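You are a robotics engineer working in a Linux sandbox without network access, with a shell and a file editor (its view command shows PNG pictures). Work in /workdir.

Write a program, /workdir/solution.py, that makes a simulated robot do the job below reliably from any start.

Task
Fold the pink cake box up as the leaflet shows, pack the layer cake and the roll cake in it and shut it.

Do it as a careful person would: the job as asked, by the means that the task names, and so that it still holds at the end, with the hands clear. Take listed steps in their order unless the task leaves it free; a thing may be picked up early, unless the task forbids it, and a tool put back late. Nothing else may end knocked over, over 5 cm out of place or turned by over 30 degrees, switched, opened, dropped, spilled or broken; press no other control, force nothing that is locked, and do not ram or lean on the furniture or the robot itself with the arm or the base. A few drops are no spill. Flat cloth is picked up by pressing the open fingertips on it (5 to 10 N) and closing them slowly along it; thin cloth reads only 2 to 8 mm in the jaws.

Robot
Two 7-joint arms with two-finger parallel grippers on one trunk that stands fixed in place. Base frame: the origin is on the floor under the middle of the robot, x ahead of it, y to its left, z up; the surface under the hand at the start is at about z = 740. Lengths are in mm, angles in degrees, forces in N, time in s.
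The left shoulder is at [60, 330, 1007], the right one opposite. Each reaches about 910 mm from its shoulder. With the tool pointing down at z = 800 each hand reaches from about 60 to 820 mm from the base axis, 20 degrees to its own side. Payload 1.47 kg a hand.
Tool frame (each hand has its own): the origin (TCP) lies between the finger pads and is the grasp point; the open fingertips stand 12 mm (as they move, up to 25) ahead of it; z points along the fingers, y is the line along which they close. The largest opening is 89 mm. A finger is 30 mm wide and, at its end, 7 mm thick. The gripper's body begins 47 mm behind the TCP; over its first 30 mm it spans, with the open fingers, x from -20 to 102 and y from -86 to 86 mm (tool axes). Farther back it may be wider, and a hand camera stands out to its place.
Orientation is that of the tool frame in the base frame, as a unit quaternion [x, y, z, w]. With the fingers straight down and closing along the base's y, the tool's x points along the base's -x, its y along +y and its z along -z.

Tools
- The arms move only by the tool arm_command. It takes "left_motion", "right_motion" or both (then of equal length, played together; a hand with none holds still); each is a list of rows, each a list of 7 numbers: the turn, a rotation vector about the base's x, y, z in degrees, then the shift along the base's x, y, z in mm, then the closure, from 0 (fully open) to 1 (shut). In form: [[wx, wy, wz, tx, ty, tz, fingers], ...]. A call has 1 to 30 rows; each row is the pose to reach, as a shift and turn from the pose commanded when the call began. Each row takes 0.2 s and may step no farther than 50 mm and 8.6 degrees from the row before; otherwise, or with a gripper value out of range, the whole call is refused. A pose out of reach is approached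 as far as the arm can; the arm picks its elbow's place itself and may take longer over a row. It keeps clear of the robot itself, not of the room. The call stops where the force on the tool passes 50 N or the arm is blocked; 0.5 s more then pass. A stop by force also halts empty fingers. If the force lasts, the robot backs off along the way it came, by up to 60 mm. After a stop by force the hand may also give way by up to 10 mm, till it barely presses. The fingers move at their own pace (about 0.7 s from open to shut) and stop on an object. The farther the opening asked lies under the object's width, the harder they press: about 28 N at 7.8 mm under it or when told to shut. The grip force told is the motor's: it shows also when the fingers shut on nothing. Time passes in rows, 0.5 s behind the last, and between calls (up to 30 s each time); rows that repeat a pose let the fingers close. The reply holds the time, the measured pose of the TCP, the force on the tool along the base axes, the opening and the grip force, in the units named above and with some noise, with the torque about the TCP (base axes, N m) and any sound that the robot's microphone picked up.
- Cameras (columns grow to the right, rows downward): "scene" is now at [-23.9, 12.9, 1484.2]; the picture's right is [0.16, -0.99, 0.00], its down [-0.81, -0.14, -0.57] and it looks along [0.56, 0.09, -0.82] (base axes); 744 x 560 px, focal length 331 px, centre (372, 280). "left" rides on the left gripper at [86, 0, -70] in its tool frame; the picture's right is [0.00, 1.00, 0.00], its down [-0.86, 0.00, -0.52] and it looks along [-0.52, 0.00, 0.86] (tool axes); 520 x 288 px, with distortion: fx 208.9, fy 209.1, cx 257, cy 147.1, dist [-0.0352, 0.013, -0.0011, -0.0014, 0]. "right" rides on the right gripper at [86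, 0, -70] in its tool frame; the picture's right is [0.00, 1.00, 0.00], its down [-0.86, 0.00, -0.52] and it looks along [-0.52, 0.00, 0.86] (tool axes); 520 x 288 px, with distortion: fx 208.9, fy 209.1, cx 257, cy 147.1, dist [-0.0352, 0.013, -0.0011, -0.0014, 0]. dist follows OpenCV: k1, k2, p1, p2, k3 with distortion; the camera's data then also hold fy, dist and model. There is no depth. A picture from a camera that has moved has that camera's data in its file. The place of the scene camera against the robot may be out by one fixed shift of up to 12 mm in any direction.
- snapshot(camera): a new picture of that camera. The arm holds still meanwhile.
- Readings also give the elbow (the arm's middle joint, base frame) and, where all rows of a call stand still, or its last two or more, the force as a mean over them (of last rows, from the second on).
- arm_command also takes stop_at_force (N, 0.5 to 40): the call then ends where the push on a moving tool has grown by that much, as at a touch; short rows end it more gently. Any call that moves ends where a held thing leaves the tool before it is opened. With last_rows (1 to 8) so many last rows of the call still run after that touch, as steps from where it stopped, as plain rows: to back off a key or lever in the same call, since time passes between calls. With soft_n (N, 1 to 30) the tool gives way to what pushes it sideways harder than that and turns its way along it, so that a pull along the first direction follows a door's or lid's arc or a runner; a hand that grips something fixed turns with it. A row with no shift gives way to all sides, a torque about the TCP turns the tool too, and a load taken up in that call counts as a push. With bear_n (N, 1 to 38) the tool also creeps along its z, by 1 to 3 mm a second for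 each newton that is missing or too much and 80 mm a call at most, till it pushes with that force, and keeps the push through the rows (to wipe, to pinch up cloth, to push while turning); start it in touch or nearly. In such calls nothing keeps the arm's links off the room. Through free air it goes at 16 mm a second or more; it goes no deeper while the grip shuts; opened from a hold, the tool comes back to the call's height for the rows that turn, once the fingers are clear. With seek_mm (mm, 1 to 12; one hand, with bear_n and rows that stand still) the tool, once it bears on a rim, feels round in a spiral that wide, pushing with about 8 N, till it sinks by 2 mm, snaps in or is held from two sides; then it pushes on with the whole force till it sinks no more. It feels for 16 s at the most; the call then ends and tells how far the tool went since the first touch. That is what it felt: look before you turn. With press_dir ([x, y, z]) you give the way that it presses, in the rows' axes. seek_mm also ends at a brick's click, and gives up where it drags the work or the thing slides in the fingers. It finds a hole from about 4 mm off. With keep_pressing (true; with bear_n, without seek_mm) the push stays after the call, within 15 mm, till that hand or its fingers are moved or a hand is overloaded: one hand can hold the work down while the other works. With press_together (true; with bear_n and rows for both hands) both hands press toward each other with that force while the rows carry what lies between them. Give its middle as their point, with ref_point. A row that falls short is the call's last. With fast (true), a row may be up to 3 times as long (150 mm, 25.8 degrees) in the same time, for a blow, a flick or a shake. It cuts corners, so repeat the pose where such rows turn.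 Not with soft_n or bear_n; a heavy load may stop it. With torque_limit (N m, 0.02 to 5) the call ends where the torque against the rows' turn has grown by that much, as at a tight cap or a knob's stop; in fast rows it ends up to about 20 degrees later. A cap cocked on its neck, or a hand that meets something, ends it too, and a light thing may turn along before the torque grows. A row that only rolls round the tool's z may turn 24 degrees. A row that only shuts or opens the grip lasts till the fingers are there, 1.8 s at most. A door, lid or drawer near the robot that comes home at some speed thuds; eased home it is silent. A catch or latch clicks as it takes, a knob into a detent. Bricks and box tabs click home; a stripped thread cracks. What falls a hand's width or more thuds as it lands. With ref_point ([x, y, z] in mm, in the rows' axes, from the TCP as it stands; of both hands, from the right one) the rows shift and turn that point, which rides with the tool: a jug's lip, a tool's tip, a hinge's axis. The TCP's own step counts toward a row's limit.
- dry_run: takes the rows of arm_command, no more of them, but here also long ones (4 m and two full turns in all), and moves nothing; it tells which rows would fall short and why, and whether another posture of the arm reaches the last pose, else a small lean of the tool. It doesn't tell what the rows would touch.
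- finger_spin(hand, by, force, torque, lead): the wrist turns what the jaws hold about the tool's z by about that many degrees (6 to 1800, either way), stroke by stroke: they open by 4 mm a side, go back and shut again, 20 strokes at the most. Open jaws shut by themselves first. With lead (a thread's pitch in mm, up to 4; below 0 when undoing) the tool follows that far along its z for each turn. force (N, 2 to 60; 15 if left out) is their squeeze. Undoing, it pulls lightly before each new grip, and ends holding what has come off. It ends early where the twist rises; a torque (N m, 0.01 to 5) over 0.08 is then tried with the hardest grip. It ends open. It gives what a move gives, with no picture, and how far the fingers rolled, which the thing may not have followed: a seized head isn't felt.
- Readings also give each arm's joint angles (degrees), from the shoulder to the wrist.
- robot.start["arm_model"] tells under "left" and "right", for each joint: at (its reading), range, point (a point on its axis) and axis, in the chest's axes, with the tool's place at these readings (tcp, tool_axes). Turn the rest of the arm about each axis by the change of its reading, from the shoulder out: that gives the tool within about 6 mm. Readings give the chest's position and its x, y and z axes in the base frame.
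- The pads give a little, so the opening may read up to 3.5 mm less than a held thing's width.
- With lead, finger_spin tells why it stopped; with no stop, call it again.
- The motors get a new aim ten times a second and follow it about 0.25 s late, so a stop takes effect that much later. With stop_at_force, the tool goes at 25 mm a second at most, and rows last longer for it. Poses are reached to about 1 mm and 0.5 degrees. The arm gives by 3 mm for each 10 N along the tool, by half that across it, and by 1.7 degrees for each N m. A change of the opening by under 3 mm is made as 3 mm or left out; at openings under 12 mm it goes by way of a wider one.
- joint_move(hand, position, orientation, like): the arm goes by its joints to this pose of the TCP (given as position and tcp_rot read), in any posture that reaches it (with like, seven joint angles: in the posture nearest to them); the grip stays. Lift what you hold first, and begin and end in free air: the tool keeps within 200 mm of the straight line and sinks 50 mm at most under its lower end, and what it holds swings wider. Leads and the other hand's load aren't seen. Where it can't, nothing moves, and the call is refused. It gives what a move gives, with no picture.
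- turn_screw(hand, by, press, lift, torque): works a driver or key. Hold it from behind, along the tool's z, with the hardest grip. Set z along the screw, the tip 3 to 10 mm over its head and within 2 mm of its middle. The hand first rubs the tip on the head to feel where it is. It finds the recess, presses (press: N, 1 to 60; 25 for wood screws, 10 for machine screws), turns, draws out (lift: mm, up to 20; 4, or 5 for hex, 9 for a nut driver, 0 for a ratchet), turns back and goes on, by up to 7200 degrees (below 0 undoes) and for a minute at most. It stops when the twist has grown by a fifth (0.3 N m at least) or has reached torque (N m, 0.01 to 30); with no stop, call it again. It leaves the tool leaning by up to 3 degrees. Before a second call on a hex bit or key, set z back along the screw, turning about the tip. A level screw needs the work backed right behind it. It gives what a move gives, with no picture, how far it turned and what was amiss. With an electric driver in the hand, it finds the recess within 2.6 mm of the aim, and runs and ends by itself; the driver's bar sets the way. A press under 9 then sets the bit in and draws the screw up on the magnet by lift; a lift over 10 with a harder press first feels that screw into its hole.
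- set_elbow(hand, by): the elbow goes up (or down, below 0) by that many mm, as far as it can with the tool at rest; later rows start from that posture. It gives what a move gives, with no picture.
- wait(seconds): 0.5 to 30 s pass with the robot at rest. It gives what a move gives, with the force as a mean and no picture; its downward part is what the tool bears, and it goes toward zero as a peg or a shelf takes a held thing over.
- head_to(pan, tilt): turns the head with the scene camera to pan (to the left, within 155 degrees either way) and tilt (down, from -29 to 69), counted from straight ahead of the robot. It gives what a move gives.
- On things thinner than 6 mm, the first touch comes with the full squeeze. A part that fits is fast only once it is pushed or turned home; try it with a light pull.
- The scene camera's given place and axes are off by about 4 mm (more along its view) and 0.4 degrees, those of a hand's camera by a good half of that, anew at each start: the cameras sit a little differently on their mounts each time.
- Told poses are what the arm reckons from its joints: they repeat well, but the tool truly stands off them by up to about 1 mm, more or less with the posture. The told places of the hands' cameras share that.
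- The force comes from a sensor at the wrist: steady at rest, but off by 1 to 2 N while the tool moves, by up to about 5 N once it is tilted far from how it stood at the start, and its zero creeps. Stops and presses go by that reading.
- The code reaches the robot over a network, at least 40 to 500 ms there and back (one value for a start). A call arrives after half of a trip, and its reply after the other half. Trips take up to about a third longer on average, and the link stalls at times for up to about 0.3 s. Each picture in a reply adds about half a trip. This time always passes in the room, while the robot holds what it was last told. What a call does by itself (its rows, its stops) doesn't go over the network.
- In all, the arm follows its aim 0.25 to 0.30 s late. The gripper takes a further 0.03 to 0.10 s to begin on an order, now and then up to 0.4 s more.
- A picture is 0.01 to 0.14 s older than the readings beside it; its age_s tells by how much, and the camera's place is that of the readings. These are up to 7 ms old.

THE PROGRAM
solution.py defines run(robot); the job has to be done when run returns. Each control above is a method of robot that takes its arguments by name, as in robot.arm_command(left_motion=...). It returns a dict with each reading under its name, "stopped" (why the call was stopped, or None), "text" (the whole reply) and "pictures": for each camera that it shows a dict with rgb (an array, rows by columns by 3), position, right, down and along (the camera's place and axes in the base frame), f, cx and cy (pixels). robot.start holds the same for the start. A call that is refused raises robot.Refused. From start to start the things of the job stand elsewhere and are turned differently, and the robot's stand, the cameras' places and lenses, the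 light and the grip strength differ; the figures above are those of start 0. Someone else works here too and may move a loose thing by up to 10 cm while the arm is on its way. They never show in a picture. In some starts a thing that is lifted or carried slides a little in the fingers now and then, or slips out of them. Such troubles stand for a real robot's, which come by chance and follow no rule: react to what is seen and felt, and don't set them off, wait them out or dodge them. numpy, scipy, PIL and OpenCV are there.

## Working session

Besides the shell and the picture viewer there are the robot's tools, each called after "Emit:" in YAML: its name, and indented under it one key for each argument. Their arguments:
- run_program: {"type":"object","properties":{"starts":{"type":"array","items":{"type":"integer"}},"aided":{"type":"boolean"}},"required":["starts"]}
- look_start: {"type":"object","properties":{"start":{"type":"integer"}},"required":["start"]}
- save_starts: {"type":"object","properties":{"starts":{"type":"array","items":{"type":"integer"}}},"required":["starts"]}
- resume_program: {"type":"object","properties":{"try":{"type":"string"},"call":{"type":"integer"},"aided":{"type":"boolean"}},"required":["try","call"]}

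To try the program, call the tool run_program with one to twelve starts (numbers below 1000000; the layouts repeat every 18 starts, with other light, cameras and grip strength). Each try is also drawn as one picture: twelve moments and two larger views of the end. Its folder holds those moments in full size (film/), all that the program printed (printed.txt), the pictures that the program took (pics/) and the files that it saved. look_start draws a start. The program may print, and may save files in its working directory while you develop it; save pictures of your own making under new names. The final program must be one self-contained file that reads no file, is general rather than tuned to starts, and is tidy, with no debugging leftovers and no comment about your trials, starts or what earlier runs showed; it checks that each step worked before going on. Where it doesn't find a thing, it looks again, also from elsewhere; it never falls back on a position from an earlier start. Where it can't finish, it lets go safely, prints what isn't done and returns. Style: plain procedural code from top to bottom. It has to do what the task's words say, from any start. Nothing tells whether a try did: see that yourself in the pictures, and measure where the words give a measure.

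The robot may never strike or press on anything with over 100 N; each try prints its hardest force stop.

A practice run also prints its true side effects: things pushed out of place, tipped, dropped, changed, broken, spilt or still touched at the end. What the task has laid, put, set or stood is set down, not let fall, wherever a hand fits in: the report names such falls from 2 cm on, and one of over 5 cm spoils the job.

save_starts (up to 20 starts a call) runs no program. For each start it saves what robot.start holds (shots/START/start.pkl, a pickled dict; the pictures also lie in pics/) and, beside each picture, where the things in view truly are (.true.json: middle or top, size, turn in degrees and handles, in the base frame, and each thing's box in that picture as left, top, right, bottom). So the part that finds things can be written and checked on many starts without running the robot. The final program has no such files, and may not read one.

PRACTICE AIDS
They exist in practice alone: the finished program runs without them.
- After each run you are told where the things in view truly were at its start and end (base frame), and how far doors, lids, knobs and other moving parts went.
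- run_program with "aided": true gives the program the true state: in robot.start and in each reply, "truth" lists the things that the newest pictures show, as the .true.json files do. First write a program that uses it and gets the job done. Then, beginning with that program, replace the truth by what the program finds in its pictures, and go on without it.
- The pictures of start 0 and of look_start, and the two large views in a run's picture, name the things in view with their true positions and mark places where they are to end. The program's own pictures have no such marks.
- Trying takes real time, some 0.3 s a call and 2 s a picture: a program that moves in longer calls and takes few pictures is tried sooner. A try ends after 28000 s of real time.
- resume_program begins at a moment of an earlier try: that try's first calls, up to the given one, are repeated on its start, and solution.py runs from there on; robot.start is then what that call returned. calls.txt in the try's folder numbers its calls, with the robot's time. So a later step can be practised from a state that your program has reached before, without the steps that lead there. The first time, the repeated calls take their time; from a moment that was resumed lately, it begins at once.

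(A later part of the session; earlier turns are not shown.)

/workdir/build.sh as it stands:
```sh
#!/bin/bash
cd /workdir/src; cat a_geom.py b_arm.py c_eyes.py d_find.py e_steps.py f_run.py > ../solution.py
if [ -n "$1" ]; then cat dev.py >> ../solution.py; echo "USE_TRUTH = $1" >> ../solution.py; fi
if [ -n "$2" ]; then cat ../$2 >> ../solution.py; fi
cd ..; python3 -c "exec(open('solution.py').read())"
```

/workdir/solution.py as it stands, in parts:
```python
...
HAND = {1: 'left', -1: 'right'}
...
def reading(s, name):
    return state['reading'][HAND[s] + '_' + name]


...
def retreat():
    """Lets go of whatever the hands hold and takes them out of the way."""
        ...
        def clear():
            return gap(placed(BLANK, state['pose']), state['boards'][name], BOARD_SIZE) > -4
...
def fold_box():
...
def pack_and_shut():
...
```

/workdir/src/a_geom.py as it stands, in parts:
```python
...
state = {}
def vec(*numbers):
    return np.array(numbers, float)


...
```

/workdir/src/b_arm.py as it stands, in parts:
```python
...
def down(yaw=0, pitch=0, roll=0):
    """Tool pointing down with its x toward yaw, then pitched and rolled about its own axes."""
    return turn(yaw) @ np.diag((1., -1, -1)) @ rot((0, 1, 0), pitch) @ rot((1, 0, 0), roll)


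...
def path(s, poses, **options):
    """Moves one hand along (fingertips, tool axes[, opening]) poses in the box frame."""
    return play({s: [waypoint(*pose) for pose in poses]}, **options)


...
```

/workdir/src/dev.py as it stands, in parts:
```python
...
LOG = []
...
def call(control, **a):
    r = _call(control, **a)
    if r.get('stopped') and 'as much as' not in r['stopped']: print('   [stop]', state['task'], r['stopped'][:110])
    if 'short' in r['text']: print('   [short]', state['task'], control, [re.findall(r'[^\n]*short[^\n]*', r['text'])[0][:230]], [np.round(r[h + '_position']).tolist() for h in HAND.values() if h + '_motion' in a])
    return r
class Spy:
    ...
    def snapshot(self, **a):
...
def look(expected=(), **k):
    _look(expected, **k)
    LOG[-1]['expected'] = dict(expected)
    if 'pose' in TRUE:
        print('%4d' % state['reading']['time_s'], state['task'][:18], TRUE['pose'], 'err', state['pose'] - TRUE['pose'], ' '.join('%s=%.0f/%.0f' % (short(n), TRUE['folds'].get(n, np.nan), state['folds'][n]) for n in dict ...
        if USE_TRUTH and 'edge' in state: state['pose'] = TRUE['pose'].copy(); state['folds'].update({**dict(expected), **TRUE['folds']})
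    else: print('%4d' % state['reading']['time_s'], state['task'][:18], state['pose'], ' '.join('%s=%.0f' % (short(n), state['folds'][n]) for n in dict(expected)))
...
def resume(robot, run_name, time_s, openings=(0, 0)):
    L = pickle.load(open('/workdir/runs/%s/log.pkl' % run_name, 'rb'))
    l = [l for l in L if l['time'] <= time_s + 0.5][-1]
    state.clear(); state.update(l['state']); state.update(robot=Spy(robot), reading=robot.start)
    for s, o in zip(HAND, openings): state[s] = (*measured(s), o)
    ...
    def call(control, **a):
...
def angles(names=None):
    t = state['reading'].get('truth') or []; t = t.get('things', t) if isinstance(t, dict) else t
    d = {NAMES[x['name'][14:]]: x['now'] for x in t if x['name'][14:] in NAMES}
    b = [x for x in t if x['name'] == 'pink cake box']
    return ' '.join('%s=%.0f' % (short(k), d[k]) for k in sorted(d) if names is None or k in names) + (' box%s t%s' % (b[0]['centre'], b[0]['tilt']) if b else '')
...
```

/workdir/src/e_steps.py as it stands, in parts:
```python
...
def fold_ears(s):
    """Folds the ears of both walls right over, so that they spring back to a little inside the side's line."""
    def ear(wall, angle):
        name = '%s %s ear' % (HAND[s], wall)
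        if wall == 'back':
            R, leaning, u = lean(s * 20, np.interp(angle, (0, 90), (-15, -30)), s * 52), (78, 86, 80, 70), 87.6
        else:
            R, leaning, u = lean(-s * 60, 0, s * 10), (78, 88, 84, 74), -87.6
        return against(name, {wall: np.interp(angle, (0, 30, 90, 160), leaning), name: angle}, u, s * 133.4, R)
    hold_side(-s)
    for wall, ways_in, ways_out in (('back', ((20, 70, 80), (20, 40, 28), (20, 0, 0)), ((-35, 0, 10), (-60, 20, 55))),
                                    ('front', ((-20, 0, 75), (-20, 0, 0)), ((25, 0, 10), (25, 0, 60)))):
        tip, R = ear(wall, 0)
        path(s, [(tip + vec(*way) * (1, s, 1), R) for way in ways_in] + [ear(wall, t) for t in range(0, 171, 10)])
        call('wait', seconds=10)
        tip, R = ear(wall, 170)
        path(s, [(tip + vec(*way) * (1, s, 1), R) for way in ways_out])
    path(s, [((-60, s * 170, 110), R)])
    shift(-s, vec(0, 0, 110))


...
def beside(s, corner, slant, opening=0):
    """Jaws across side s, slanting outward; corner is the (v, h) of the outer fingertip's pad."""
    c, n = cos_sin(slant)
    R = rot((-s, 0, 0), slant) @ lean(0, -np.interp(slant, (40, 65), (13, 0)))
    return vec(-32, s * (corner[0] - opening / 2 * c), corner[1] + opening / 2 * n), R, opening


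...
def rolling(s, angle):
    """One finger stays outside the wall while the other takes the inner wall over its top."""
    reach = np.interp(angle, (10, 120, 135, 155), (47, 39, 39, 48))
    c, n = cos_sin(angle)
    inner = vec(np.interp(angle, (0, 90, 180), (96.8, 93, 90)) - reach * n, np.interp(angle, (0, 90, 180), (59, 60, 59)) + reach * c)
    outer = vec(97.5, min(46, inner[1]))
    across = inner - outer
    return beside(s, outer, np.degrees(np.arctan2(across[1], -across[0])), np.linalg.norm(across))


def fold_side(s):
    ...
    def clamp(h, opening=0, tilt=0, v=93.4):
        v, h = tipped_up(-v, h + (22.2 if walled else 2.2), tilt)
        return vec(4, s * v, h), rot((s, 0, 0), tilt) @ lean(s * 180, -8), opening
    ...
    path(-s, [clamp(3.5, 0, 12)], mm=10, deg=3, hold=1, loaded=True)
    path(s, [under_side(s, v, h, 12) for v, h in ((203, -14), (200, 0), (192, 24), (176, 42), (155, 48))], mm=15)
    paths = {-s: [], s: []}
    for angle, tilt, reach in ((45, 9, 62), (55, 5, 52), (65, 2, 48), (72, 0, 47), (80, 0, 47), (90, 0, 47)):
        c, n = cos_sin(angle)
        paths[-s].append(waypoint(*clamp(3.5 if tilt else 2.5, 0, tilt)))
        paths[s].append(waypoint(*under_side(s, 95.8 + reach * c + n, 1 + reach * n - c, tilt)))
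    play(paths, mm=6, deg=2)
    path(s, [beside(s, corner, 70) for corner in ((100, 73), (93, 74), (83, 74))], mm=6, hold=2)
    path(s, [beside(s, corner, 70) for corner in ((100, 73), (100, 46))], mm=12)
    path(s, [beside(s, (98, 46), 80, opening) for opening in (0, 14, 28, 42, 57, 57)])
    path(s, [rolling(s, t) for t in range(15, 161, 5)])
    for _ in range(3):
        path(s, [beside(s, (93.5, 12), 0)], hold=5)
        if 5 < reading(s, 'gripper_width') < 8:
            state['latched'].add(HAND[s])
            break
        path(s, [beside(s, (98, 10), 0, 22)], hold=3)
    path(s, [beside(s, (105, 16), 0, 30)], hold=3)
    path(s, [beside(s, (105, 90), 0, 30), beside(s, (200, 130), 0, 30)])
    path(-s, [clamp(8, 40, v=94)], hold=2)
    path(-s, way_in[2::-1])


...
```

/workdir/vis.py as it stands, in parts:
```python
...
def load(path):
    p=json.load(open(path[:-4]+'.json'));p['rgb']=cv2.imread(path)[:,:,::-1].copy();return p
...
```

```bash
cd /workdir && python3 - <<'EOF'
import pickle
for r in ('047_start7','049_start4'):
    L = pickle.load(open(f'runs/{r}/log.pkl','rb'))
    for l in L:
        if l['time']>370 and l['time']<640: print(r, l['time'], l['task'][:20], {''.join(w[0] for w in k.split()).upper() if ' ' in k else k: round(v) for k,v in l['true']['folds'].items() if 'ear' not in k and 'wing' not in k})
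EOF
python3 -c "
import cv2,glob
f=sorted(glob.glob('runs/058_start9/pics/*_left.png'))[-1]
a=cv2.imread(f); cv2.imwrite('tmp/m.png', cv2.resize(a,None,fx=2.4,fy=2.4,interpolation=cv2.INTER_CUBIC))"
```

```text
047_start7 384.7 fold the left wall {'RI': 0, 'LT': 81, 'RT': 1, 'LO': 90, 'LI': 98, 'RO': 1}
047_start7 430.8 fold the right wall {'LT': 82, 'RT': 82, 'LO': 90, 'RO': 90, 'LI': 98, 'RI': 97}
047_start7 443.4 move the box back {'LT': 82, 'RT': 82, 'LO': 90, 'RO': 90, 'LI': 97, 'RI': 97}
047_start7 473.2 fold the tuck flap {'RT': 83, 'LT': 82, 'RO': 90, 'LO': 90, 'RI': 96, 'LI': 97}
047_start7 503.1 fold the left wing {'RT': 83, 'LT': 82, 'RO': 90, 'LO': 90, 'RI': 96, 'LI': 97}
047_start7 534.2 fold the right wing {'RT': 83, 'LT': 82, 'LO': 90, 'RO': 90, 'LI': 97, 'RI': 96}
047_start7 551.0 push the board back {'LT': 82, 'RT': 83, 'LO': 90, 'RO': 90, 'LI': 97, 'RI': 96}
047_start7 555.7 pack the layer cake {'RT': 83, 'LT': 82, 'RO': 90, 'LO': 90, 'RI': 96, 'LI': 97}
047_start7 559.3 pack the layer cake {'LT': 82, 'LO': 90, 'LI': 97, 'lid': -2, 'tuck': 46, 'back': 84, 'RT': 83}
047_start7 561.1 pack the layer cake {'LT': 82, 'LO': 90, 'LI': 97, 'lid': -2, 'back': 84, 'tuck': 46, 'RT': 83}
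047_start7 566.5 pack the layer cake {'LT': 82, 'LO': 90, 'LI': 97, 'lid': -2, 'back': 84, 'tuck': 46, 'RT': 83}
047_start7 574.2 pack the layer cake {'lid': -2, 'front': 90, 'RT': 83, 'LT': 82, 'tuck': 46, 'back': 84, 'RI': 96, 'LI': 97, 'RO': 90}
047_start7 588.4 pack the layer cake {'LT': 82, 'RT': 83, 'LO': 90, 'RO': 90, 'LI': 97, 'RI': 96}
047_start7 601.2 pack the layer cake {'LT': 82, 'RT': 83, 'LO': 90, 'RO': 90, 'LI': 97, 'tuck': 46, 'RI': 96}
049_start4 377.1 straighten the front {'RI': 0, 'LI': 0, 'RT': 0, 'LT': 0, 'RO': 0, 'LO': 0}
049_start4 440.0 fold the left wall {'RI': 0, 'LT': 81, 'RT': 1, 'LO': 90, 'LI': 98, 'RO': 1}
049_start4 491.7 fold the right wall {'RT': 81, 'LT': 82, 'RO': 90, 'LO': 90, 'RI': 98, 'LI': 97}
049_start4 506.9 move the box back {'LT': 82, 'RT': 82, 'LO': 90, 'RO': 90, 'LI': 97, 'RI': 97}
049_start4 539.4 fold the tuck flap {'RT': 82, 'LT': 82, 'RO': 90, 'LO': 90, 'RI': 97, 'LI': 97}
049_start4 572.2 fold the left wing {'RT': 82, 'LT': 82, 'RO': 90, 'LO': 90, 'RI': 97, 'LI': 97}
049_start4 605.0 fold the right wing {'RT': 82, 'LT': 83, 'RO': 90, 'LO': 90, 'RI': 97, 'LI': 97}
049_start4 610.3 pack the layer cake {'RT': 82, 'LT': 83, 'RO': 90}
049_start4 614.5 pack the layer cake {'LT': 83, 'LO': 90, 'LI': 97, 'lid': -1, 'tuck': 46, 'back': 84, 'RT': 82}
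049_start4 616.8 pack the layer cake {'LT': 83, 'LO': 90, 'LI': 97, 'lid': -1, 'back': 84, 'tuck': 46, 'RT': 82}
049_start4 629.1 pack the layer cake {'RT': 82, 'LT': 83, 'RO': 90}
049_start4 629.1 pack the layer cake {'RT': 82, 'LT': 83, 'RO': 90}
049_start4 629.1 pack the layer cake {'RT': 82, 'LT': 83, 'RO': 90}
049_start4 634.7 pack the layer cake {'LT': 83, 'LO': 90, 'LI': 97, 'lid': -1, 'tuck': 46, 'back': 84, 'RT': 82}
049_start4 637.1 pack the layer cake {'LT': 83, 'LO': 90, 'LI': 97, 'lid': -1, 'back': 84, 'tuck': 46, 'RT': 82}
```

View /workdir/tmp/m.png

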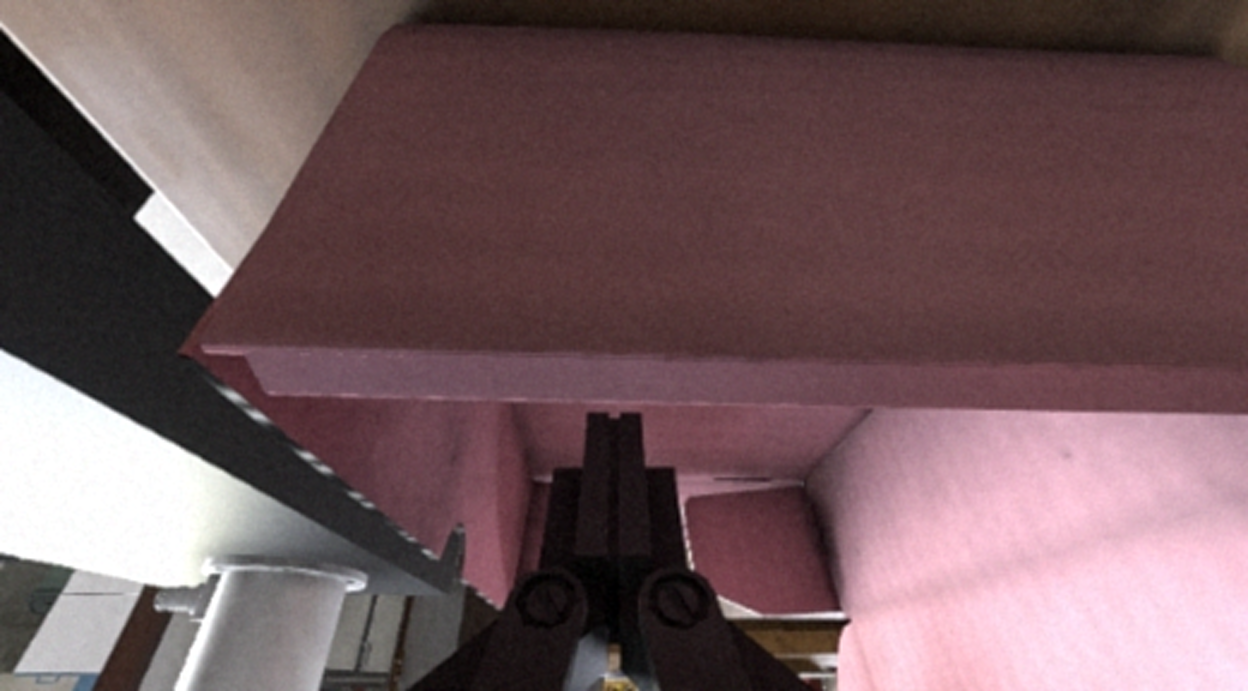

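```bash
cd /workdir && cat > x1.py <<'EOF'
def run(robot):
    resume(robot, '050_start9', 305, (0, 36)); state['pose'] = vec(373, 2, -2)
    path(1, [((-25, 20, 130), down(90)), ((-20, 250, 170), down())])
    path(-1, [((-60, -150, 120), down()), ((-86, -235, 25), down(0, 22))], hold=2); robot.snapshot(camera='right')
    path(-1, [((-86, -150, 120), down(0, 22)), ((-20, -250, 170), down())])
    path(1, [((-25, 20, 150), down(-45)), ((-15, 85, 90), down(-90))], hold=2); robot.snapshot(camera='left')
    path(1, [((-15, 70, 25), down(-90, -10))], hold=2); robot.snapshot(camera='left')
EOF
./build.sh False x1.py; tail -2 runs/058_start9/calls.txt
```

```text
149 392.1 s arm_command
150 392.2 s snapshot
```

Emit:
resume_program:
  try: "058_start9"
  call: 149
  aided: true

```text
start 9: the program crashed; ended at 399 s after 2 calls; force stops 0; side effects: none; picture: runs/059_start9/film.png
truly, at the start (base frame, mm): pink cake box middle [377.0, 116.0, 741.0], turned -81.0 degrees; layer cake middle [523.0, 374.0, 769.0], turned 102.0 degrees; pink cake box inside top [381.0, 117.0, 742.0], turned -81.0 degrees; roll cake middle [607.0, -270.0, 769.0], turned 150.0 degrees; pink cake box left back ear middle [448.0, 250.0, 741.0], turned to 0.0 degrees (shut 90.0, open 0.0); pink cake box left lid wing middle [544.0, 253.0, 741.0], turned to 0.0 degrees (shut 90.0, open 0.0); pink cake box left wall top middle [353.0, 270.0, 741.0], turned to 0.0 degrees (shut 90.0, open 0.0); black work board middle [523.0, 374.0, 746.0], turned 102.0 degrees; pink cake box left outer wall middle [358.0, 239.0, 741.0], turned to 0.0 degrees (shut 90.0, open 0.0); pink cake box left inner wall middle [348.0, 301.0, 741.0], turned to 0.0 degrees (shut 90.0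, open 0.0); pink cake box back wall middle [469.0, 130.0, 741.0], turned to -0.0 degrees (shut 90.0, open 0.0); pink cake box lid middle [559.0, 145.0, 741.0], turned to 0.0 degrees (shut 90.0, open 0.0); pink cake box left front ear middle [268.0, 222.0, 741.0], turned to -0.0 degrees (shut 90.0, open 0.0); pink cake box tuck flap middle [646.0, 159.0, 741.0], turned to -0.0 degrees (shut 90.0, open 0.0); pink cake box right inner wall middle [407.0, -69.0, 741.0], turned to 0.0 degrees (shut 90.0, open 0.0); pink cake box right wall top middle [402.0, -38.0, 741.0], turned to 0.0 degrees (shut 90.0, open 0.0)
truly, at the end (base frame, mm): pink cake box middle [373.0, 2.0, 741.0], turned -92.0 degrees; layer cake middle [523.0, 374.0, 769.0], turned 102.0 degrees; pink cake box inside top [377.0, 2.0, 742.0], turned -92.0 degrees; pink cake box right front ear middle [333.0, -90.0, 771.0], turned to 90.1 degrees (shut 90.0, open 0.0); pink cake box right lid wing middle [448.0, -110.0, 863.0], turned to 0.2 degrees (shut 90.0, open 0.0); pink cake box right back ear middle [408.0, -92.0, 771.0], turned to 90.0 degrees (shut 90.0, open 0.0); pink cake box right outer wall middle [369.0, -123.0, 741.0], turned to 0.4 degrees (shut 90.0, open 0.0); pink cake box right wall top middle [368.0, -154.0, 741.0], turned to 0.4 degrees (shut 90.0, open 0.0); pink cake box right inner wall middle [367.0, -185.0, 742.0], turned to 0.3 degrees (shut 90.0, open 0.0); pink cake box lid middle [451.0, 0.0, 861.0], turned to -1.1 degrees (shut 90.0, open 0.0); pink cake box front wall middle [307.0, 4.0, 770.0], turned to 85.2 degrees (shut 90.0, open 0.0); pink cake box tuck flap middle [462.0, -1.0, 948.0], turned to 0.9 degrees (shut 90.0, open 0.0); pink cake box left lid wing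 middle [455.0, 109.0, 863.0], turned to -1.3 degrees (shut 90.0, open 0.0); pink cake box back wall middle [440.0, 0.0, 770.0], turned to 83.8 degrees (shut 90.0, open 0.0); pink cake box left wall top middle [376.0, 96.0, 800.0], turned to 73.3 degrees (shut 90.0, open 0.0); pink cake box left outer wall middle [376.0, 98.0, 770.0], turned to 89.6 degrees (shut 90.0, open 0.0)
truly, parts that move: pink cake box left back ear turns from 90 (shut) to 0 (open) degrees: 0 at the start, 0 to 0 on the way, 0 at the end; pink cake box left lid wing turns from 90 (shut) to 0 (open) degrees: 0 at the start, -1.3 to 0 on the way, -1.3 at the end; pink cake box left wall top turns from 90 (shut) to 0 (open) degrees: 0 at the start, 0 to 73.5 on the way, 73.3 at the end; pink cake box left outer wall turns from 90 (shut) to 0 (open) degrees: 0 at the start, 0 to 90 on the way, 89.6 at the end; pink cake box left inner wall turns from 90 (shut) to 0 (open) degrees: 0 at the start, 0 to 105.2 on the way, 104.4 at the end; pink cake box back wall turns from 90 (shut) to 0 (open) degrees: -0 at the start, -0 to 91.3 on the way, 83.8 at the end; pink cake box lid turns from 90 (shut) to 0 (open) degrees: 0 at the start, -1.2 to 0 on the way, -1.1 at the end; pink cake box left front ear turns from 90 (shut) to 0 (open) degrees: -0 at the start, -0 to -0 on the way, -0 at the end
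   [short] straighten the front wall arm_command ['right hand out of reach, approached as far as the arm can: row 13 (row 13: joint 2, 7 at its end (1 is at the shoulder); short by 4.0 mm and 10.0 degrees)'] [[336.0, -119.0, 879.0]]
Traceback (most recent call last):
  File "solution.py", line 1110, in run
    path(-1, [((-60, -150, 120), down()), ((-86, -235, 25), down(0, 22))], hold=2); robot.snapshot(camera='right')
    ~~~~^^^^^^^^^^^^^^^^^^^^^^^^^^^^^^^^^^^^^^^^^^^^^^^^^^^^^^^^^^^^^^^^^^^^^^^^^^
  File "solution.py", line 188, in path
    return play({s: [waypoint(*pose) for pose in poses]}, **options)
  File "solution.py", line 179, in play
    raise RuntimeError(stopped or 'a hand fell short of its pose')
RuntimeError: a hand fell short of its pose
```

```bash
cd /workdir && sed -i 's/path(-1, \[((-60, -150, 120), down()), ((-86, -235, 25), down(0, 22))\], hold=2)/swing(-1, waypoint((-20, -250, 170), down())); path(-1, [((-86, -235, 25), down(0, 22))], hold=2)/' x1.py && ./build.sh False x1.py
```

```text
(no output)
```

Emit:
resume_program:
  try: "058_start9"
  call: 149
  aided: true

```text
start 9: the program crashed; ended at 403 s after 3 calls; force stops 0; side effects: none; picture: runs/060_start9/film.png
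truly, at the start (base frame, mm): pink cake box middle [377.0, 116.0, 741.0], turned -81.0 degrees; layer cake middle [523.0, 374.0, 769.0], turned 102.0 degrees; pink cake box inside top [381.0, 117.0, 742.0], turned -81.0 degrees; roll cake middle [607.0, -270.0, 769.0], turned 150.0 degrees; pink cake box left back ear middle [448.0, 250.0, 741.0], turned to 0.0 degrees (shut 90.0, open 0.0); pink cake box left lid wing middle [544.0, 253.0, 741.0], turned to 0.0 degrees (shut 90.0, open 0.0); pink cake box left wall top middle [353.0, 270.0, 741.0], turned to 0.0 degrees (shut 90.0, open 0.0); black work board middle [523.0, 374.0, 746.0], turned 102.0 degrees; pink cake box left outer wall middle [358.0, 239.0, 741.0], turned to 0.0 degrees (shut 90.0, open 0.0); pink cake box left inner wall middle [348.0, 301.0, 741.0], turned to 0.0 degrees (shut 90.0, open 0.0); pink cake box back wall middle [469.0, 130.0, 741.0], turned to -0.0 degrees (shut 90.0, open 0.0); pink cake box lid middle [559.0, 145.0, 741.0], turned to 0.0 degrees (shut 90.0, open 0.0); pink cake box left front ear middle [268.0, 222.0, 741.0], turned to -0.0 degrees (shut 90.0, open 0.0); pink cake box tuck flap middle [646.0, 159.0, 741.0], turned to -0.0 degrees (shut 90.0, open 0.0); pink cake box right inner wall middle [407.0, -69.0, 741.0], turned to 0.0 degrees (shut 90.0, open 0.0); pink cake box right wall top middle [402.0, -38.0, 741.0], turned to 0.0 degrees (shut 90.0, open 0.0)
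truly, at the end (base frame, mm): pink cake box middle [373.0, 2.0, 741.0], turned -92.0 degrees; layer cake middle [523.0, 374.0, 769.0], turned 102.0 degrees; pink cake box inside top [377.0, 2.0, 742.0], turned -92.0 degrees; roll cake middle [607.0, -270.0, 769.0], turned 150.0 degrees; pink cake box right inner wall middle [367.0, -185.0, 742.0], turned to 0.3 degrees (shut 90.0, open 0.0); pink cake box right wall top middle [368.0, -154.0, 741.0], turned to 0.4 degrees (shut 90.0, open 0.0); pink cake box right outer wall middle [369.0, -123.0, 741.0], turned to 0.4 degrees (shut 90.0, open 0.0); pink cake box right front ear middle [333.0, -90.0, 771.0], turned to 90.1 degrees (shut 90.0, open 0.0); pink cake box left lid wing middle [455.0, 109.0, 863.0], turned to -1.3 degrees (shut 90.0, open 0.0); pink cake box right back ear middle [408.0, -92.0, 771.0], turned to 90.0 degrees (shut 90.0, open 0.0); pink cake box left wall top middle [376.0, 96.0, 800.0], turned to 73.3 degrees (shut 90.0, open 0.0); pink cake box right lid wing middle [448.0, -110.0, 863.0], turned to 0.2 degrees (shut 90.0, open 0.0); pink cake box left outer wall middle [376.0, 98.0, 770.0], turned to 89.6 degrees (shut 90.0, open 0.0); pink cake box left inner wall middle [376.0, 92.0, 772.0], turned to 104.4 degrees (shut 90.0, open 0.0); pink cake box left back ear middle [415.0, 94.0, 771.0], turned to 89.8 degrees (shut 90.0, open 0.0); pink cake box front wall middle [307.0, 4.0, 770.0], turned to 85.2 degrees (shut 90.0, open 0.0)
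truly, parts that move: pink cake box left back ear turns from 90 (shut) to 0 (open) degrees: 0 at the start, 0 to 89.8 on the way, 89.8 at the end; pink cake box left lid wing turns from 90 (shut) to 0 (open) degrees: 0 at the start, -1.3 to 0 on the way, -1.3 at the end; pink cake box left wall top turns from 90 (shut) to 0 (open) degrees: 0 at the start, 0 to 73.3 on the way, 73.3 at the end; pink cake box left outer wall turns from 90 (shut) to 0 (open) degrees: 0 at the start, 0 to 89.6 on the way, 89.6 at the end; pink cake box left inner wall turns from 90 (shut) to 0 (open) degrees: 0 at the start, 0 to 104.4 on the way, 104.4 at the end; pink cake box back wall turns from 90 (shut) to 0 (open) degrees: -0 at the start, -0 to 83.8 on the way, 83.8 at the end; pink cake box lid turns from 90 (shut) to 0 (open) degrees: 0 at the start, -1.1 to 0 on the way, -1.1 at the end; pink cake box left front ear turns from 90 (shut) to 0 (open) degrees: -0 at the start, -0 to 89.5 on the way, 89.5 at the end
   [short] straighten the front wall arm_command ['right hand out of reach, approached as far as the arm can: row 5 (row 5: joint 4 at its end (1 is at the shoulder); short by 22.0 mm and 3.0 degrees)'] [[280.0, -232.0, 807.0]]
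Traceback (most recent call last):
  File "solution.py", line 1110, in run
    swing(-1, waypoint((-20, -250, 170), down())); path(-1, [((-86, -235, 25), down(0, 22))], hold=2); robot.snapshot(camera='right')
                                                   ~~~~^^^^^^^^^^^^^^^^^^^^^^^^^^^^^^^^^^^^^^^^^^^^^^
  File "solution.py", line 188, in path
    return play({s: [waypoint(*pose) for pose in poses]}, **options)
  File "solution.py", line 179, in play
    raise RuntimeError(stopped or 'a hand fell short of its pose')
RuntimeError: a hand fell short of its pose
```

```bash
cd /workdir && python3 -c "
import cv2,glob,numpy as np
f=sorted(glob.glob('runs/060_start9/pics/1*.png'))[-3:]; print(f)
cv2.imwrite('tmp/m.png', np.vstack([cv2.resize(cv2.imread(x)[:200],None,fx=2.4,fy=2.4,interpolation=cv2.INTER_CUBIC) for x in f]))"
```

```text
[]Traceback (most recent call last):
  File "<string>", line 4, in <module>
    cv2.imwrite('tmp/m.png', np.vstack([cv2.resize(cv2.imread(x)[:200],None,fx=2.4,fy=2.4,interpolation=cv2.INTER_CUBIC) for x in f]))
                             ~~~~~~~~~^^^^^^^^^^^^^^^^^^^^^^^^^^^^^^^^^^^^^^^^^^^^^^^^^^^^^^^^^^^^^^^^^^^^^^^^^^^^^^^^^^^^^^^^^^^^^^^
    return _nx.concatenate(arrs, 0, dtype=dtype, casting=casting)
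           ~~~~~~~~~~~~~~~^^^^^^^^^^^^^^^^^^^^^^^^^^^^^^^^^^^^^^^
ValueError: need at least one array to concatenate
```

View /workdir/tmp/m.png

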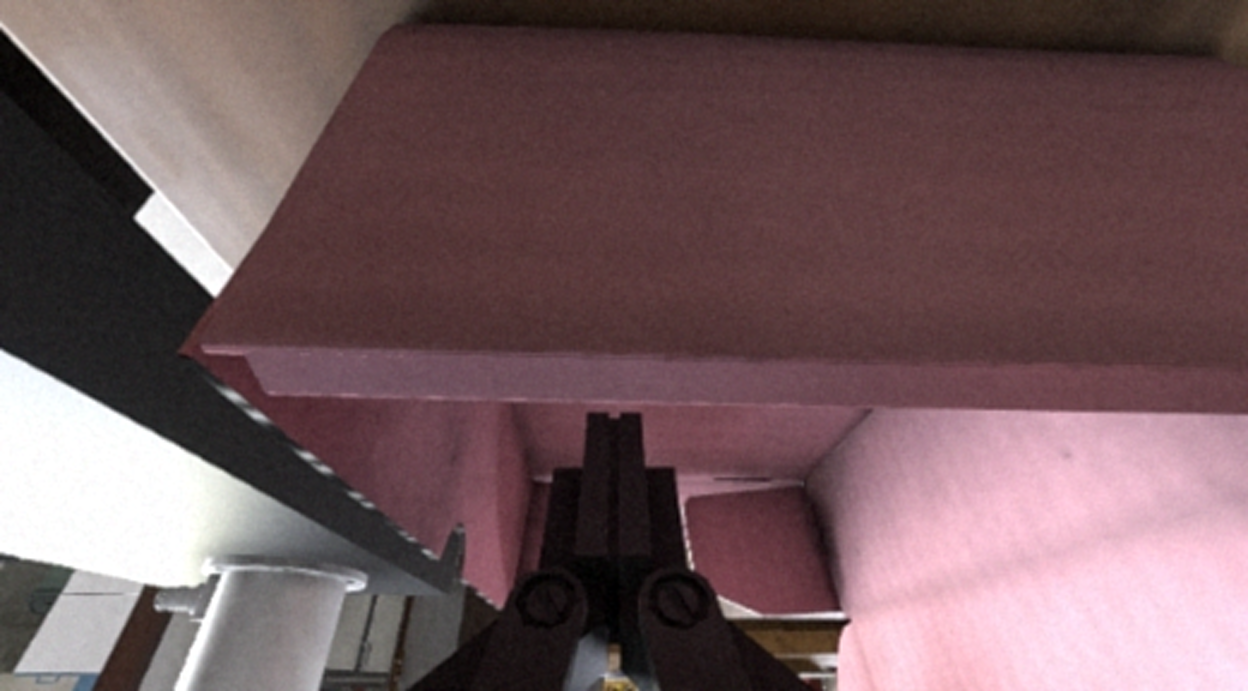

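```bash
cd /workdir && sed -i 's/((-86, -235, 25), down(0, 22))\], hold=2/((-55, -235, 12), down(0, 8))], hold=2/; s/((-86, -150, 120), down(0, 22)), //' x1.py && ./build.sh False x1.py
```

```text
(no output)
```

Emit:
resume_program:
  try: "058_start9"
  call: 149
  aided: true

```text
start 9: the program crashed; ended at 408 s after 8 calls; force stops 1, the hardest at 50 N; side effects: cake box left inner is still touched; picture: runs/061_start9/film.png
truly, at the start (base frame, mm): pink cake box middle [377.0, 116.0, 741.0], turned -81.0 degrees; layer cake middle [523.0, 374.0, 769.0], turned 102.0 degrees; pink cake box inside top [381.0, 117.0, 742.0], turned -81.0 degrees; roll cake middle [607.0, -270.0, 769.0], turned 150.0 degrees; pink cake box left back ear middle [448.0, 250.0, 741.0], turned to 0.0 degrees (shut 90.0, open 0.0); pink cake box left lid wing middle [544.0, 253.0, 741.0], turned to 0.0 degrees (shut 90.0, open 0.0); pink cake box left wall top middle [353.0, 270.0, 741.0], turned to 0.0 degrees (shut 90.0, open 0.0); black work board middle [523.0, 374.0, 746.0], turned 102.0 degrees; pink cake box left outer wall middle [358.0, 239.0, 741.0], turned to 0.0 degrees (shut 90.0, open 0.0); pink cake box left inner wall middle [348.0, 301.0, 741.0], turned to 0.0 degrees (shut 90.0, open 0.0); pink cake box back wall middle [469.0, 130.0, 741.0], turned to -0.0 degrees (shut 90.0, open 0.0); pink cake box lid middle [559.0, 145.0, 741.0], turned to 0.0 degrees (shut 90.0, open 0.0); pink cake box left front ear middle [268.0, 222.0, 741.0], turned to -0.0 degrees (shut 90.0, open 0.0); pink cake box tuck flap middle [646.0, 159.0, 741.0], turned to -0.0 degrees (shut 90.0, open 0.0); pink cake box right inner wall middle [407.0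, -69.0, 741.0], turned to 0.0 degrees (shut 90.0, open 0.0); pink cake box right wall top middle [402.0, -38.0, 741.0], turned to 0.0 degrees (shut 90.0, open 0.0)
truly, at the end (base frame, mm): pink cake box middle [375.0, 0.0, 741.0], turned -92.0 degrees; layer cake middle [523.0, 374.0, 769.0], turned 102.0 degrees; pink cake box inside top [379.0, 0.0, 742.0], turned -92.0 degrees; roll cake middle [607.0, -270.0, 769.0], turned 150.0 degrees; pink cake box left inner wall middle [379.0, 83.0, 799.0], turned to 66.0 degrees (shut 90.0, open 0.0); pink cake box left wall top middle [380.0, 112.0, 798.0], turned to 45.5 degrees (shut 90.0, open 0.0); pink cake box left front ear middle [342.0, 95.0, 771.0], turned to 89.4 degrees (shut 90.0, open 0.0); pink cake box left outer wall middle [380.0, 105.0, 769.0], turned to 72.2 degrees (shut 90.0, open 0.0); pink cake box left back ear middle [418.0, 93.0, 771.0], turned to 87.1 degrees (shut 90.0, open 0.0); pink cake box front wall middle [309.0, 3.0, 770.0], turned to 85.1 degrees (shut 90.0, open 0.0); pink cake box left lid wing middle [458.0, 106.0, 863.0], turned to -1.3 degrees (shut 90.0, open 0.0); pink cake box back wall middle [442.0, -3.0, 770.0], turned to 83.9 degrees (shut 90.0, open 0.0); pink cake box lid middle [453.0, -3.0, 861.0], turned to -1.1 degrees (shut 90.0, open 0.0); pink cake box tuck flap middle [463.0, -4.0, 948.0], turned to 0.9 degrees (shut 90.0, open 0.0); pink cake box right front ear middle [334.0, -92.0, 771.0], turned to 90.1 degrees (shut 90.0, open 0.0); pink cake box right lid wing middle [448.0, -113.0, 863.0], turned to 0.2 degrees (shut 90.0, open 0.0)
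truly, parts that move: pink cake box left back ear turns from 90 (shut) to 0 (open) degrees: 0 at the start, 0 to 89.8 on the way, 87.1 at the end; pink cake box left lid wing turns from 90 (shut) to 0 (open) degrees: 0 at the start, -1.3 to 0 on the way, -1.3 at the end; pink cake box left wall top turns from 90 (shut) to 0 (open) degrees: 0 at the start, 0 to 73.3 on the way, 45.5 at the end; pink cake box left outer wall turns from 90 (shut) to 0 (open) degrees: 0 at the start, 0 to 89.6 on the way, 72.2 at the end; pink cake box left inner wall turns from 90 (shut) to 0 (open) degrees: 0 at the start, 0 to 104.4 on the way, 66 at the end; pink cake box back wall turns from 90 (shut) to 0 (open) degrees: -0 at the start, -0 to 83.9 on the way, 83.9 at the end; pink cake box lid turns from 90 (shut) to 0 (open) degrees: 0 at the start, -1.1 to 0 on the way, -1.1 at the end; pink cake box left front ear turns from 90 (shut) to 0 (open) degrees: -0 at the start, -0 to 89.5 on the way, 89.4 at the end
   [stop] straighten the front wall stopped in row 3 (left hand): the force on the tool passed its limit at 50 N (the readings are from after the 
Traceback (most recent call last):
  File "solution.py", line 1113, in run
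    path(1, [((-15, 70, 25), down(-90, -10))], hold=2); robot.snapshot(camera='left')
    ~~~~^^^^^^^^^^^^^^^^^^^^^^^^^^^^^^^^^^^^^^^^^^^^^^
  File "solution.py", line 188, in path
    return play({s: [waypoint(*pose) for pose in poses]}, **options)
  File "solution.py", line 179, in play
    raise RuntimeError(stopped or 'a hand fell short of its pose')
RuntimeError: stopped in row 3 (left hand): the force on the tool passed its limit at 50 N (the readings are from after the stop); the commanded pose is now the measured one
```

```bash
cd /workdir && python3 -c "
import cv2,glob,numpy as np
f=sorted(glob.glob('runs/061_start9/pics/1*.png'))[-3:]; print(f)
cv2.imwrite('tmp/m.png', np.vstack([cv2.resize(cv2.imread(x)[:200],None,fx=2.4,fy=2.4,interpolation=cv2.INTER_CUBIC) for x in f]))"
```

```text
['runs/061_start9/pics/190_right.png', 'runs/061_start9/pics/193_left.png']
```

View /workdir/tmp/m.png

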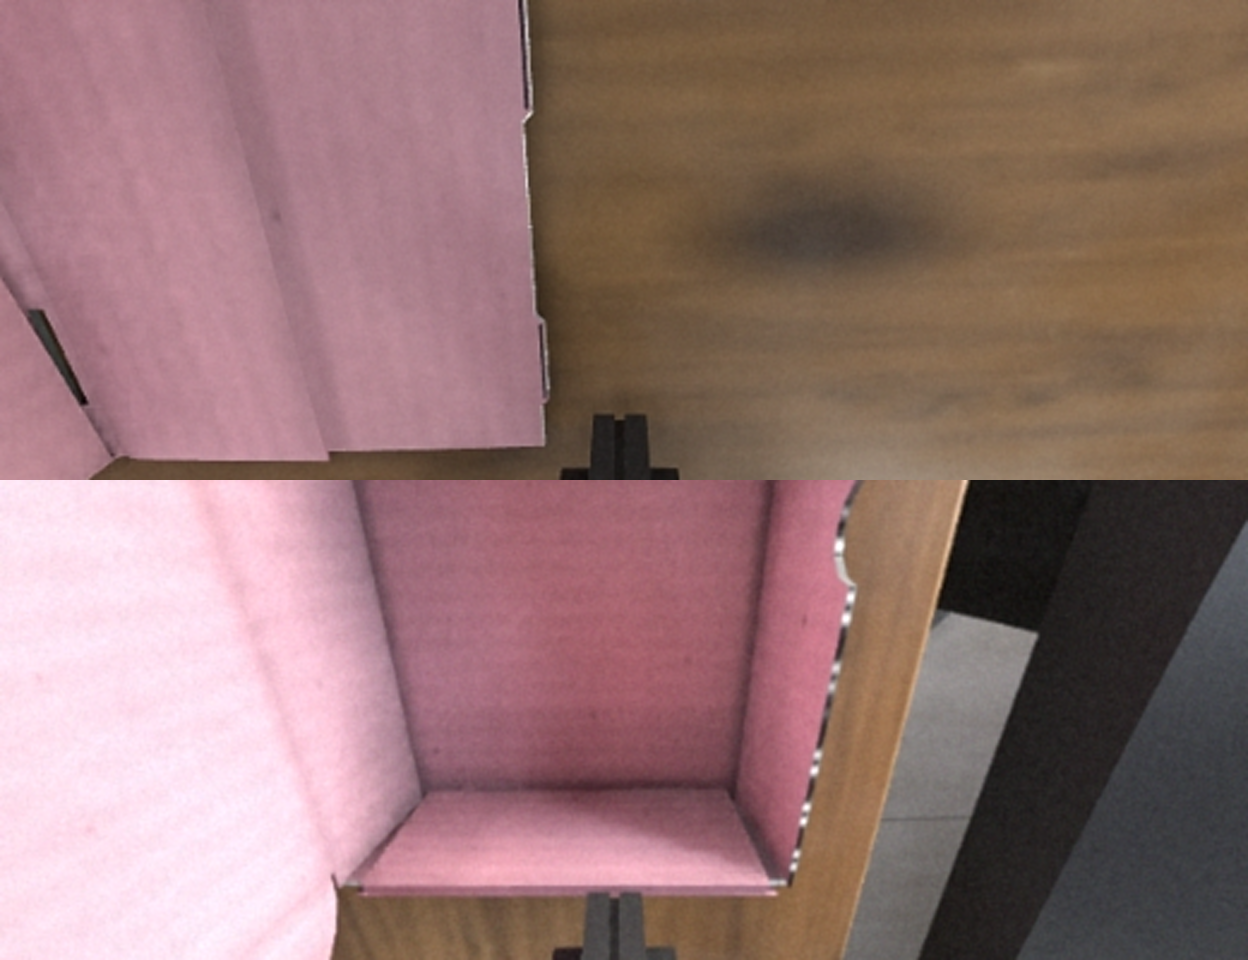

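```bash
cd /workdir
cat > rs.py <<'EOF'
"""rs.py RUN 'first task' ['task to stop at'] [extra.py]: builds solution.py to resume a run at a task"""
import sys, pickle, os
run, first = sys.argv[1:3]; last = sys.argv[3] if len(sys.argv) > 3 else ''
L = pickle.load(open(f'runs/{run}/log.pkl', 'rb'))
k = next((i for i, l in enumerate(L) if l['task'] == first), len(L)) - 1
t = L[k]['time']
calls = [l.split() for l in open(f'runs/{run}/calls.txt') if l[0].isdigit() or l.strip()[:1].isdigit()]
n = next(int(c[0]) for c in calls if c[3] == 'snapshot' and float(c[1]) >= t - 0.05)
open('tmp/resume.py', 'w').write(f'''
_attempt = attempt
class Enough(Exception): pass
def attempt(what, *a, **k):
    if what == {first!r}: SKIP.clear()
    if what == {last!r}: raise Enough
    if not SKIP: _attempt(what, *a, **k)
SKIP = [1]
def run(robot):
    L = pickle.load(open('/workdir/runs/{run}/log.pkl', 'rb'))[:{k + 1}]; LOG.extend(L)
    state.clear(); state.update(L[-1]['state']); state.update(robot=Spy(robot), reading=robot.start)
    if 'after' in L[-1]: state.update(L[-1]['after'])
    else: state['pose'] = L[-1]['true']['pose']; state['folds'].update(L[-1].get('expected', {{}}))
    try:
        fold_box(); pack_and_shut(); print('done')
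    except Enough: pass
    except RuntimeError as e: print('FAILED', state['task'], e); retreat()
''' + (open(sys.argv[4]).read() if len(sys.argv) > 4 else ''))
os.system('./build.sh False tmp/resume.py'); print('call', n, 't', t, 'after', L[k]['task'])
EOF
python3 - <<'EOF'
s=open('/workdir/src/dev.py').read()
s=s.replace("""    LOG[-1]['expected'] = dict(expected)
""","""    LOG[-1]['expected'] = dict(expected); LOG[-1]['after'] = dict(pose=state['pose'].copy(), folds=dict(state['folds'])); pickle.dump(LOG, open('log.pkl', 'wb'))
""")
s+='''
def say(w, s=1, names=None):
    print('      ', w, 'w %.1f' % reading(s, 'gripper_width'), np.round(reading(s, 'force')), angles(names or [HAND[s] + k for k in (' top', ' inner', ' back ear', ' front ear', ' outer')] + ['front']))
'''
open('/workdir/src/dev.py','w').write(s)
s=open('/workdir/src/e_steps.py').read()
s=s.replace("""    reach = np.interp(angle, (10, 120, 135, 155), (47, 39, 39, 48))
""","""    reach = np.interp(angle, (50, 90, 115, 140, 155), (22, 17, 17, 36, 48))
""")
a=s.index("    path(s, [beside(s, corner, 70) for corner in ((100, 73), (93, 74)")
b=s.index("    path(-s, [clamp(8, 40, v=94)]")
s=s[:a]+"""    path(s, [beside(s, (98, 46), 80, opening) for opening in (0, 17, 34, 34)])
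    say('raised', s)
    path(s, [rolling(s, t) for t in range(15, 146, 5)])
    say('rolled', s)
    call('wait', seconds=10)
    path(s, [rolling(s, t) for t in (150, 155, 160)])
    say('rolled', s)
    path(s, [beside(s, (93.5, 13), 0)], hold=4)
    say('shut', s)
    if 5 < reading(s, 'gripper_width') < 8:
        state['latched'].add(HAND[s])
    path(s, [beside(s, (98, 14), 0, 10)], hold=5)
    say('eased', s)
    path(s, [beside(s, (105, 16), 0, 24)], hold=3)
    say('open', s)
    path(s, [beside(s, (105, 72), 0, 24), beside(s, (93, 72), 0)], hold=2)
    path(s, [beside(s, (93, 64), 0), beside(s, (93, 58), 0)], mm=4, hold=8)
    say('pressed', s)
    path(s, [beside(s, (93, 90), 0), beside(s, (200, 130), 0)])
    say('left', s)
"""+s[b:]
s=s.replace("""[ear(wall, t) for t in range(0, 171, 10)])
        call('wait', seconds=10)
""","""[ear(wall, t) for t in range(0, 171, 10)])
        call('wait', seconds=2)
""")
open('/workdir/src/e_steps.py','w').write(s)
EOF
head -3 runs/049_start9/calls.txt; python3 rs.py 049_start9 'fold the left ears' 'move the box back'
```

```text
1 1.2 s head_to
2 4.5 s joint_move
3 7.8 s joint_move
call 68 t 186.8 after raise the back wall
```

Emit:
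resume_program:
  try: "049_start9"
  call: 68
  aided: true

```text
start 9: the program ran to its end; ended at 410 s after 82 calls; force stops 0; side effects: none; picture: runs/062_start9/film.png
truly, at the start (base frame, mm): pink cake box middle [377.0, 116.0, 741.0], turned -81.0 degrees; layer cake middle [523.0, 374.0, 769.0], turned 102.0 degrees; pink cake box inside top [381.0, 117.0, 742.0], turned -81.0 degrees; roll cake middle [607.0, -270.0, 769.0], turned 150.0 degrees; pink cake box left back ear middle [448.0, 250.0, 741.0], turned to 0.0 degrees (shut 90.0, open 0.0); pink cake box left lid wing middle [544.0, 253.0, 741.0], turned to 0.0 degrees (shut 90.0, open 0.0); pink cake box left wall top middle [353.0, 270.0, 741.0], turned to 0.0 degrees (shut 90.0, open 0.0); black work board middle [523.0, 374.0, 746.0], turned 102.0 degrees; pink cake box left outer wall middle [358.0, 239.0, 741.0], turned to 0.0 degrees (shut 90.0, open 0.0); pink cake box left inner wall middle [348.0, 301.0, 741.0], turned to 0.0 degrees (shut 90.0, open 0.0); pink cake box back wall middle [469.0, 130.0, 741.0], turned to -0.0 degrees (shut 90.0, open 0.0); pink cake box lid middle [559.0, 145.0, 741.0], turned to 0.0 degrees (shut 90.0, open 0.0); pink cake box left front ear middle [268.0, 222.0, 741.0], turned to -0.0 degrees (shut 90.0, open 0.0); pink cake box tuck flap middle [646.0, 159.0, 741.0], turned to -0.0 degrees (shut 90.0, open 0.0); pink cake box right inner wall middle [407.0, -69.0, 741.0], turned to 0.0 degrees (shut 90.0, open 0.0); pink cake box right wall top middle [402.0, -38.0, 741.0], turned to 0.0 degrees (shut 90.0, open 0.0)
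truly, at the end (base frame, mm): pink cake box middle [370.0, -3.0, 741.0], turned -89.0 degrees; pink cake box inside top [374.0, -3.0, 742.0], turned -89.0 degrees; roll cake middle [607.0, -270.0, 769.0], turned 150.0 degrees; pink cake box left lid wing middle [430.0, 108.0, 864.0], turned to -1.4 degrees (shut 90.0, open 0.0); pink cake box right lid wing middle [435.0, -111.0, 864.0], turned to 0.2 degrees (shut 90.0, open 0.0); pink cake box right wall top middle [372.0, -97.0, 799.0], turned to 88.5 degrees (shut 90.0, open 0.0); pink cake box left wall top middle [368.0, 91.0, 799.0], turned to 89.3 degrees (shut 90.0, open 0.0); pink cake box right outer wall middle [372.0, -99.0, 770.0], turned to 89.5 degrees (shut 90.0, open 0.0); pink cake box left outer wall middle [368.0, 93.0, 770.0], turned to 89.6 degrees (shut 90.0, open 0.0); pink cake box right front ear middle [336.0, -97.0, 769.0], turned to 89.6 degrees (shut 90.0, open 0.0); pink cake box left front ear middle [332.0, 90.0, 769.0], turned to 89.6 degrees (shut 90.0, open 0.0); pink cake box right inner wall middle [372.0, -94.0, 771.0], turned to 90.7 degrees (shut 90.0, open 0.0); pink cake box left inner wall middle [368.0, 89.0, 771.0], turned to 91.0 degrees (shut 90.0, open 0.0); pink cake box left back ear middle [403.0, 91.0, 768.0], turned to 89.6 degrees (shut 90.0, open 0.0); pink cake box tuck flap middle [432.0, -2.0, 950.0], turned to 1.2 degrees (shut 90.0, open 0.0); pink cake box lid middle [432.0, -1.0, 861.0], turned to -0.9 degrees (shut 90.0, open 0.0)
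truly, parts that move: pink cake box left back ear turns from 90 (shut) to 0 (open) degrees: 0 at the start, -1.1 to 162.2 on the way, 89.6 at the end; pink cake box left lid wing turns from 90 (shut) to 0 (open) degrees: 0 at the start, -3.6 to 0.1 on the way, -1.4 at the end; pink cake box left wall top turns from 90 (shut) to 0 (open) degrees: 0 at the start, -1.1 to 98.2 on the way, 89.3 at the end; pink cake box left outer wall turns from 90 (shut) to 0 (open) degrees: 0 at the start, -0.9 to 90.5 on the way, 89.6 at the end; pink cake box left inner wall turns from 90 (shut) to 0 (open) degrees: 0 at the start, -1.1 to 106.1 on the way, 91 at the end; pink cake box back wall turns from 90 (shut) to 0 (open) degrees: -0 at the start, -1.6 to 91.6 on the way, 91 at the end; pink cake box lid turns from 90 (shut) to 0 (open) degrees: 0 at the start, -1.2 to 12.1 on the way, -0.9 at the end; pink cake box left front ear turns from 90 (shut) to 0 (open) degrees: -0 at the start, -9.9 to 164.8 on the way, 89.6 at the end
 221 fold the left ears [370.   2.   0.] err [-1.2  0.   0.4] LFE=92/97 LBE=90/90 back=nan/64 front=nan/66
      front ear by hand 97
 259 fold the right ear [370.   2.   0.] err [-0.7  0.4  0.5] RFE=93/97 RBE=90/90 back=nan/65 front=nan/66
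      front ear by hand 97
 274 straighten the fro [369.  -1.   0.] err [-1.3  0.1  0.1] front=nan/87 back=nan/65
       raised w 34.0 [1. 1. 0.] front=86 LBE=90 LFE=92 LI=4 LO=90 LT=3 box[367.0, -2.0, 742.0] t0
       rolled w 27.9 [ 0. -1.  2.] front=85 LBE=90 LFE=91 LI=52 LO=90 LT=97 box[367.0, -1.0, 741.0] t0
       rolled w 22.9 [ 1. -1.  1.] front=86 LBE=90 LFE=90 LI=64 LO=89 LT=98 box[367.0, -1.0, 741.0] t0
       shut w 6.3 [ 1. -1.  6.] front=86 LBE=90 LFE=90 LI=106 LO=90 LT=74 box[368.0, -2.0, 741.0] t0
       eased w 10.5 [ 0. -0.  1.] front=86 LBE=90 LFE=90 LI=98 LO=90 LT=82 box[368.0, -1.0, 741.0] t0
       open w 24.4 [ 0. -0.  1.] front=86 LBE=90 LFE=90 LI=97 LO=90 LT=82 box[368.0, -1.0, 741.0] t0
       pressed w 0.0 [-4.  3. 15.] front=86 LBE=91 LFE=91 LI=91 LO=90 LT=88 box[368.0, -2.0, 741.0] t0
       left w 0.0 [0. 0. 1.] front=86 LFE=90 LO=90 LT=88 box[368.0, -1.0, 741.0] t0
 346 fold the left wall [368.  -1.   0.] err [-2.8 -1.4  0.9] LO=90/88 LT=88/85 LI=91/95 LFE=90/90 LBE=90/90 back=nan/90
       raised w 34.0 [ 0. -2.  0.] front=87 RBE=90 RFE=90 RI=4 RO=90 RT=5 box[370.0, -3.0, 742.0] t1
       rolled w 28.8 [-0.  0.  2.] front=87 RBE=90 RFE=90 RI=43 RO=90 RT=103 box[370.0, -3.0, 741.0] t0
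       rolled w 23.1 [-0.  0.  1.] front=87 RBE=90 RFE=90 RI=57 RO=90 RT=103 box[370.0, -3.0, 741.0] t0
       shut w 6.3 [-1. -2.  5.] front=87 RBE=90 RFE=90 RI=106 RO=90 RT=74 box[370.0, -2.0, 741.0] t0
       eased w 10.5 [ 0. -1.  0.] front=87 RBE=90 RFE=90 RI=95 RO=90 RT=84 box[370.0, -3.0, 741.0] t0
       open w 24.4 [ 0. -0.  0.] front=87 RBE=90 RFE=90 RI=95 RO=90 RT=85 box[370.0, -3.0, 741.0] t0
       pressed w 0.0 [-1. -4. 11.] front=88 RBE=90 RFE=90 RI=91 RO=90 RT=88 box[370.0, -2.0, 741.0] t0
       left w 0.0 [ 0. -0.  0.] front=89 RFE=90 RO=90 RT=88 box[370.0, -3.0, 741.0] t0
 409 fold the right wal [370.  -3.   1.] err [-2.9 -0.4  0.2] RO=90/89 RT=88/85 RI=91/95 RFE=90/90 RBE=90/90 back=nan/90
```

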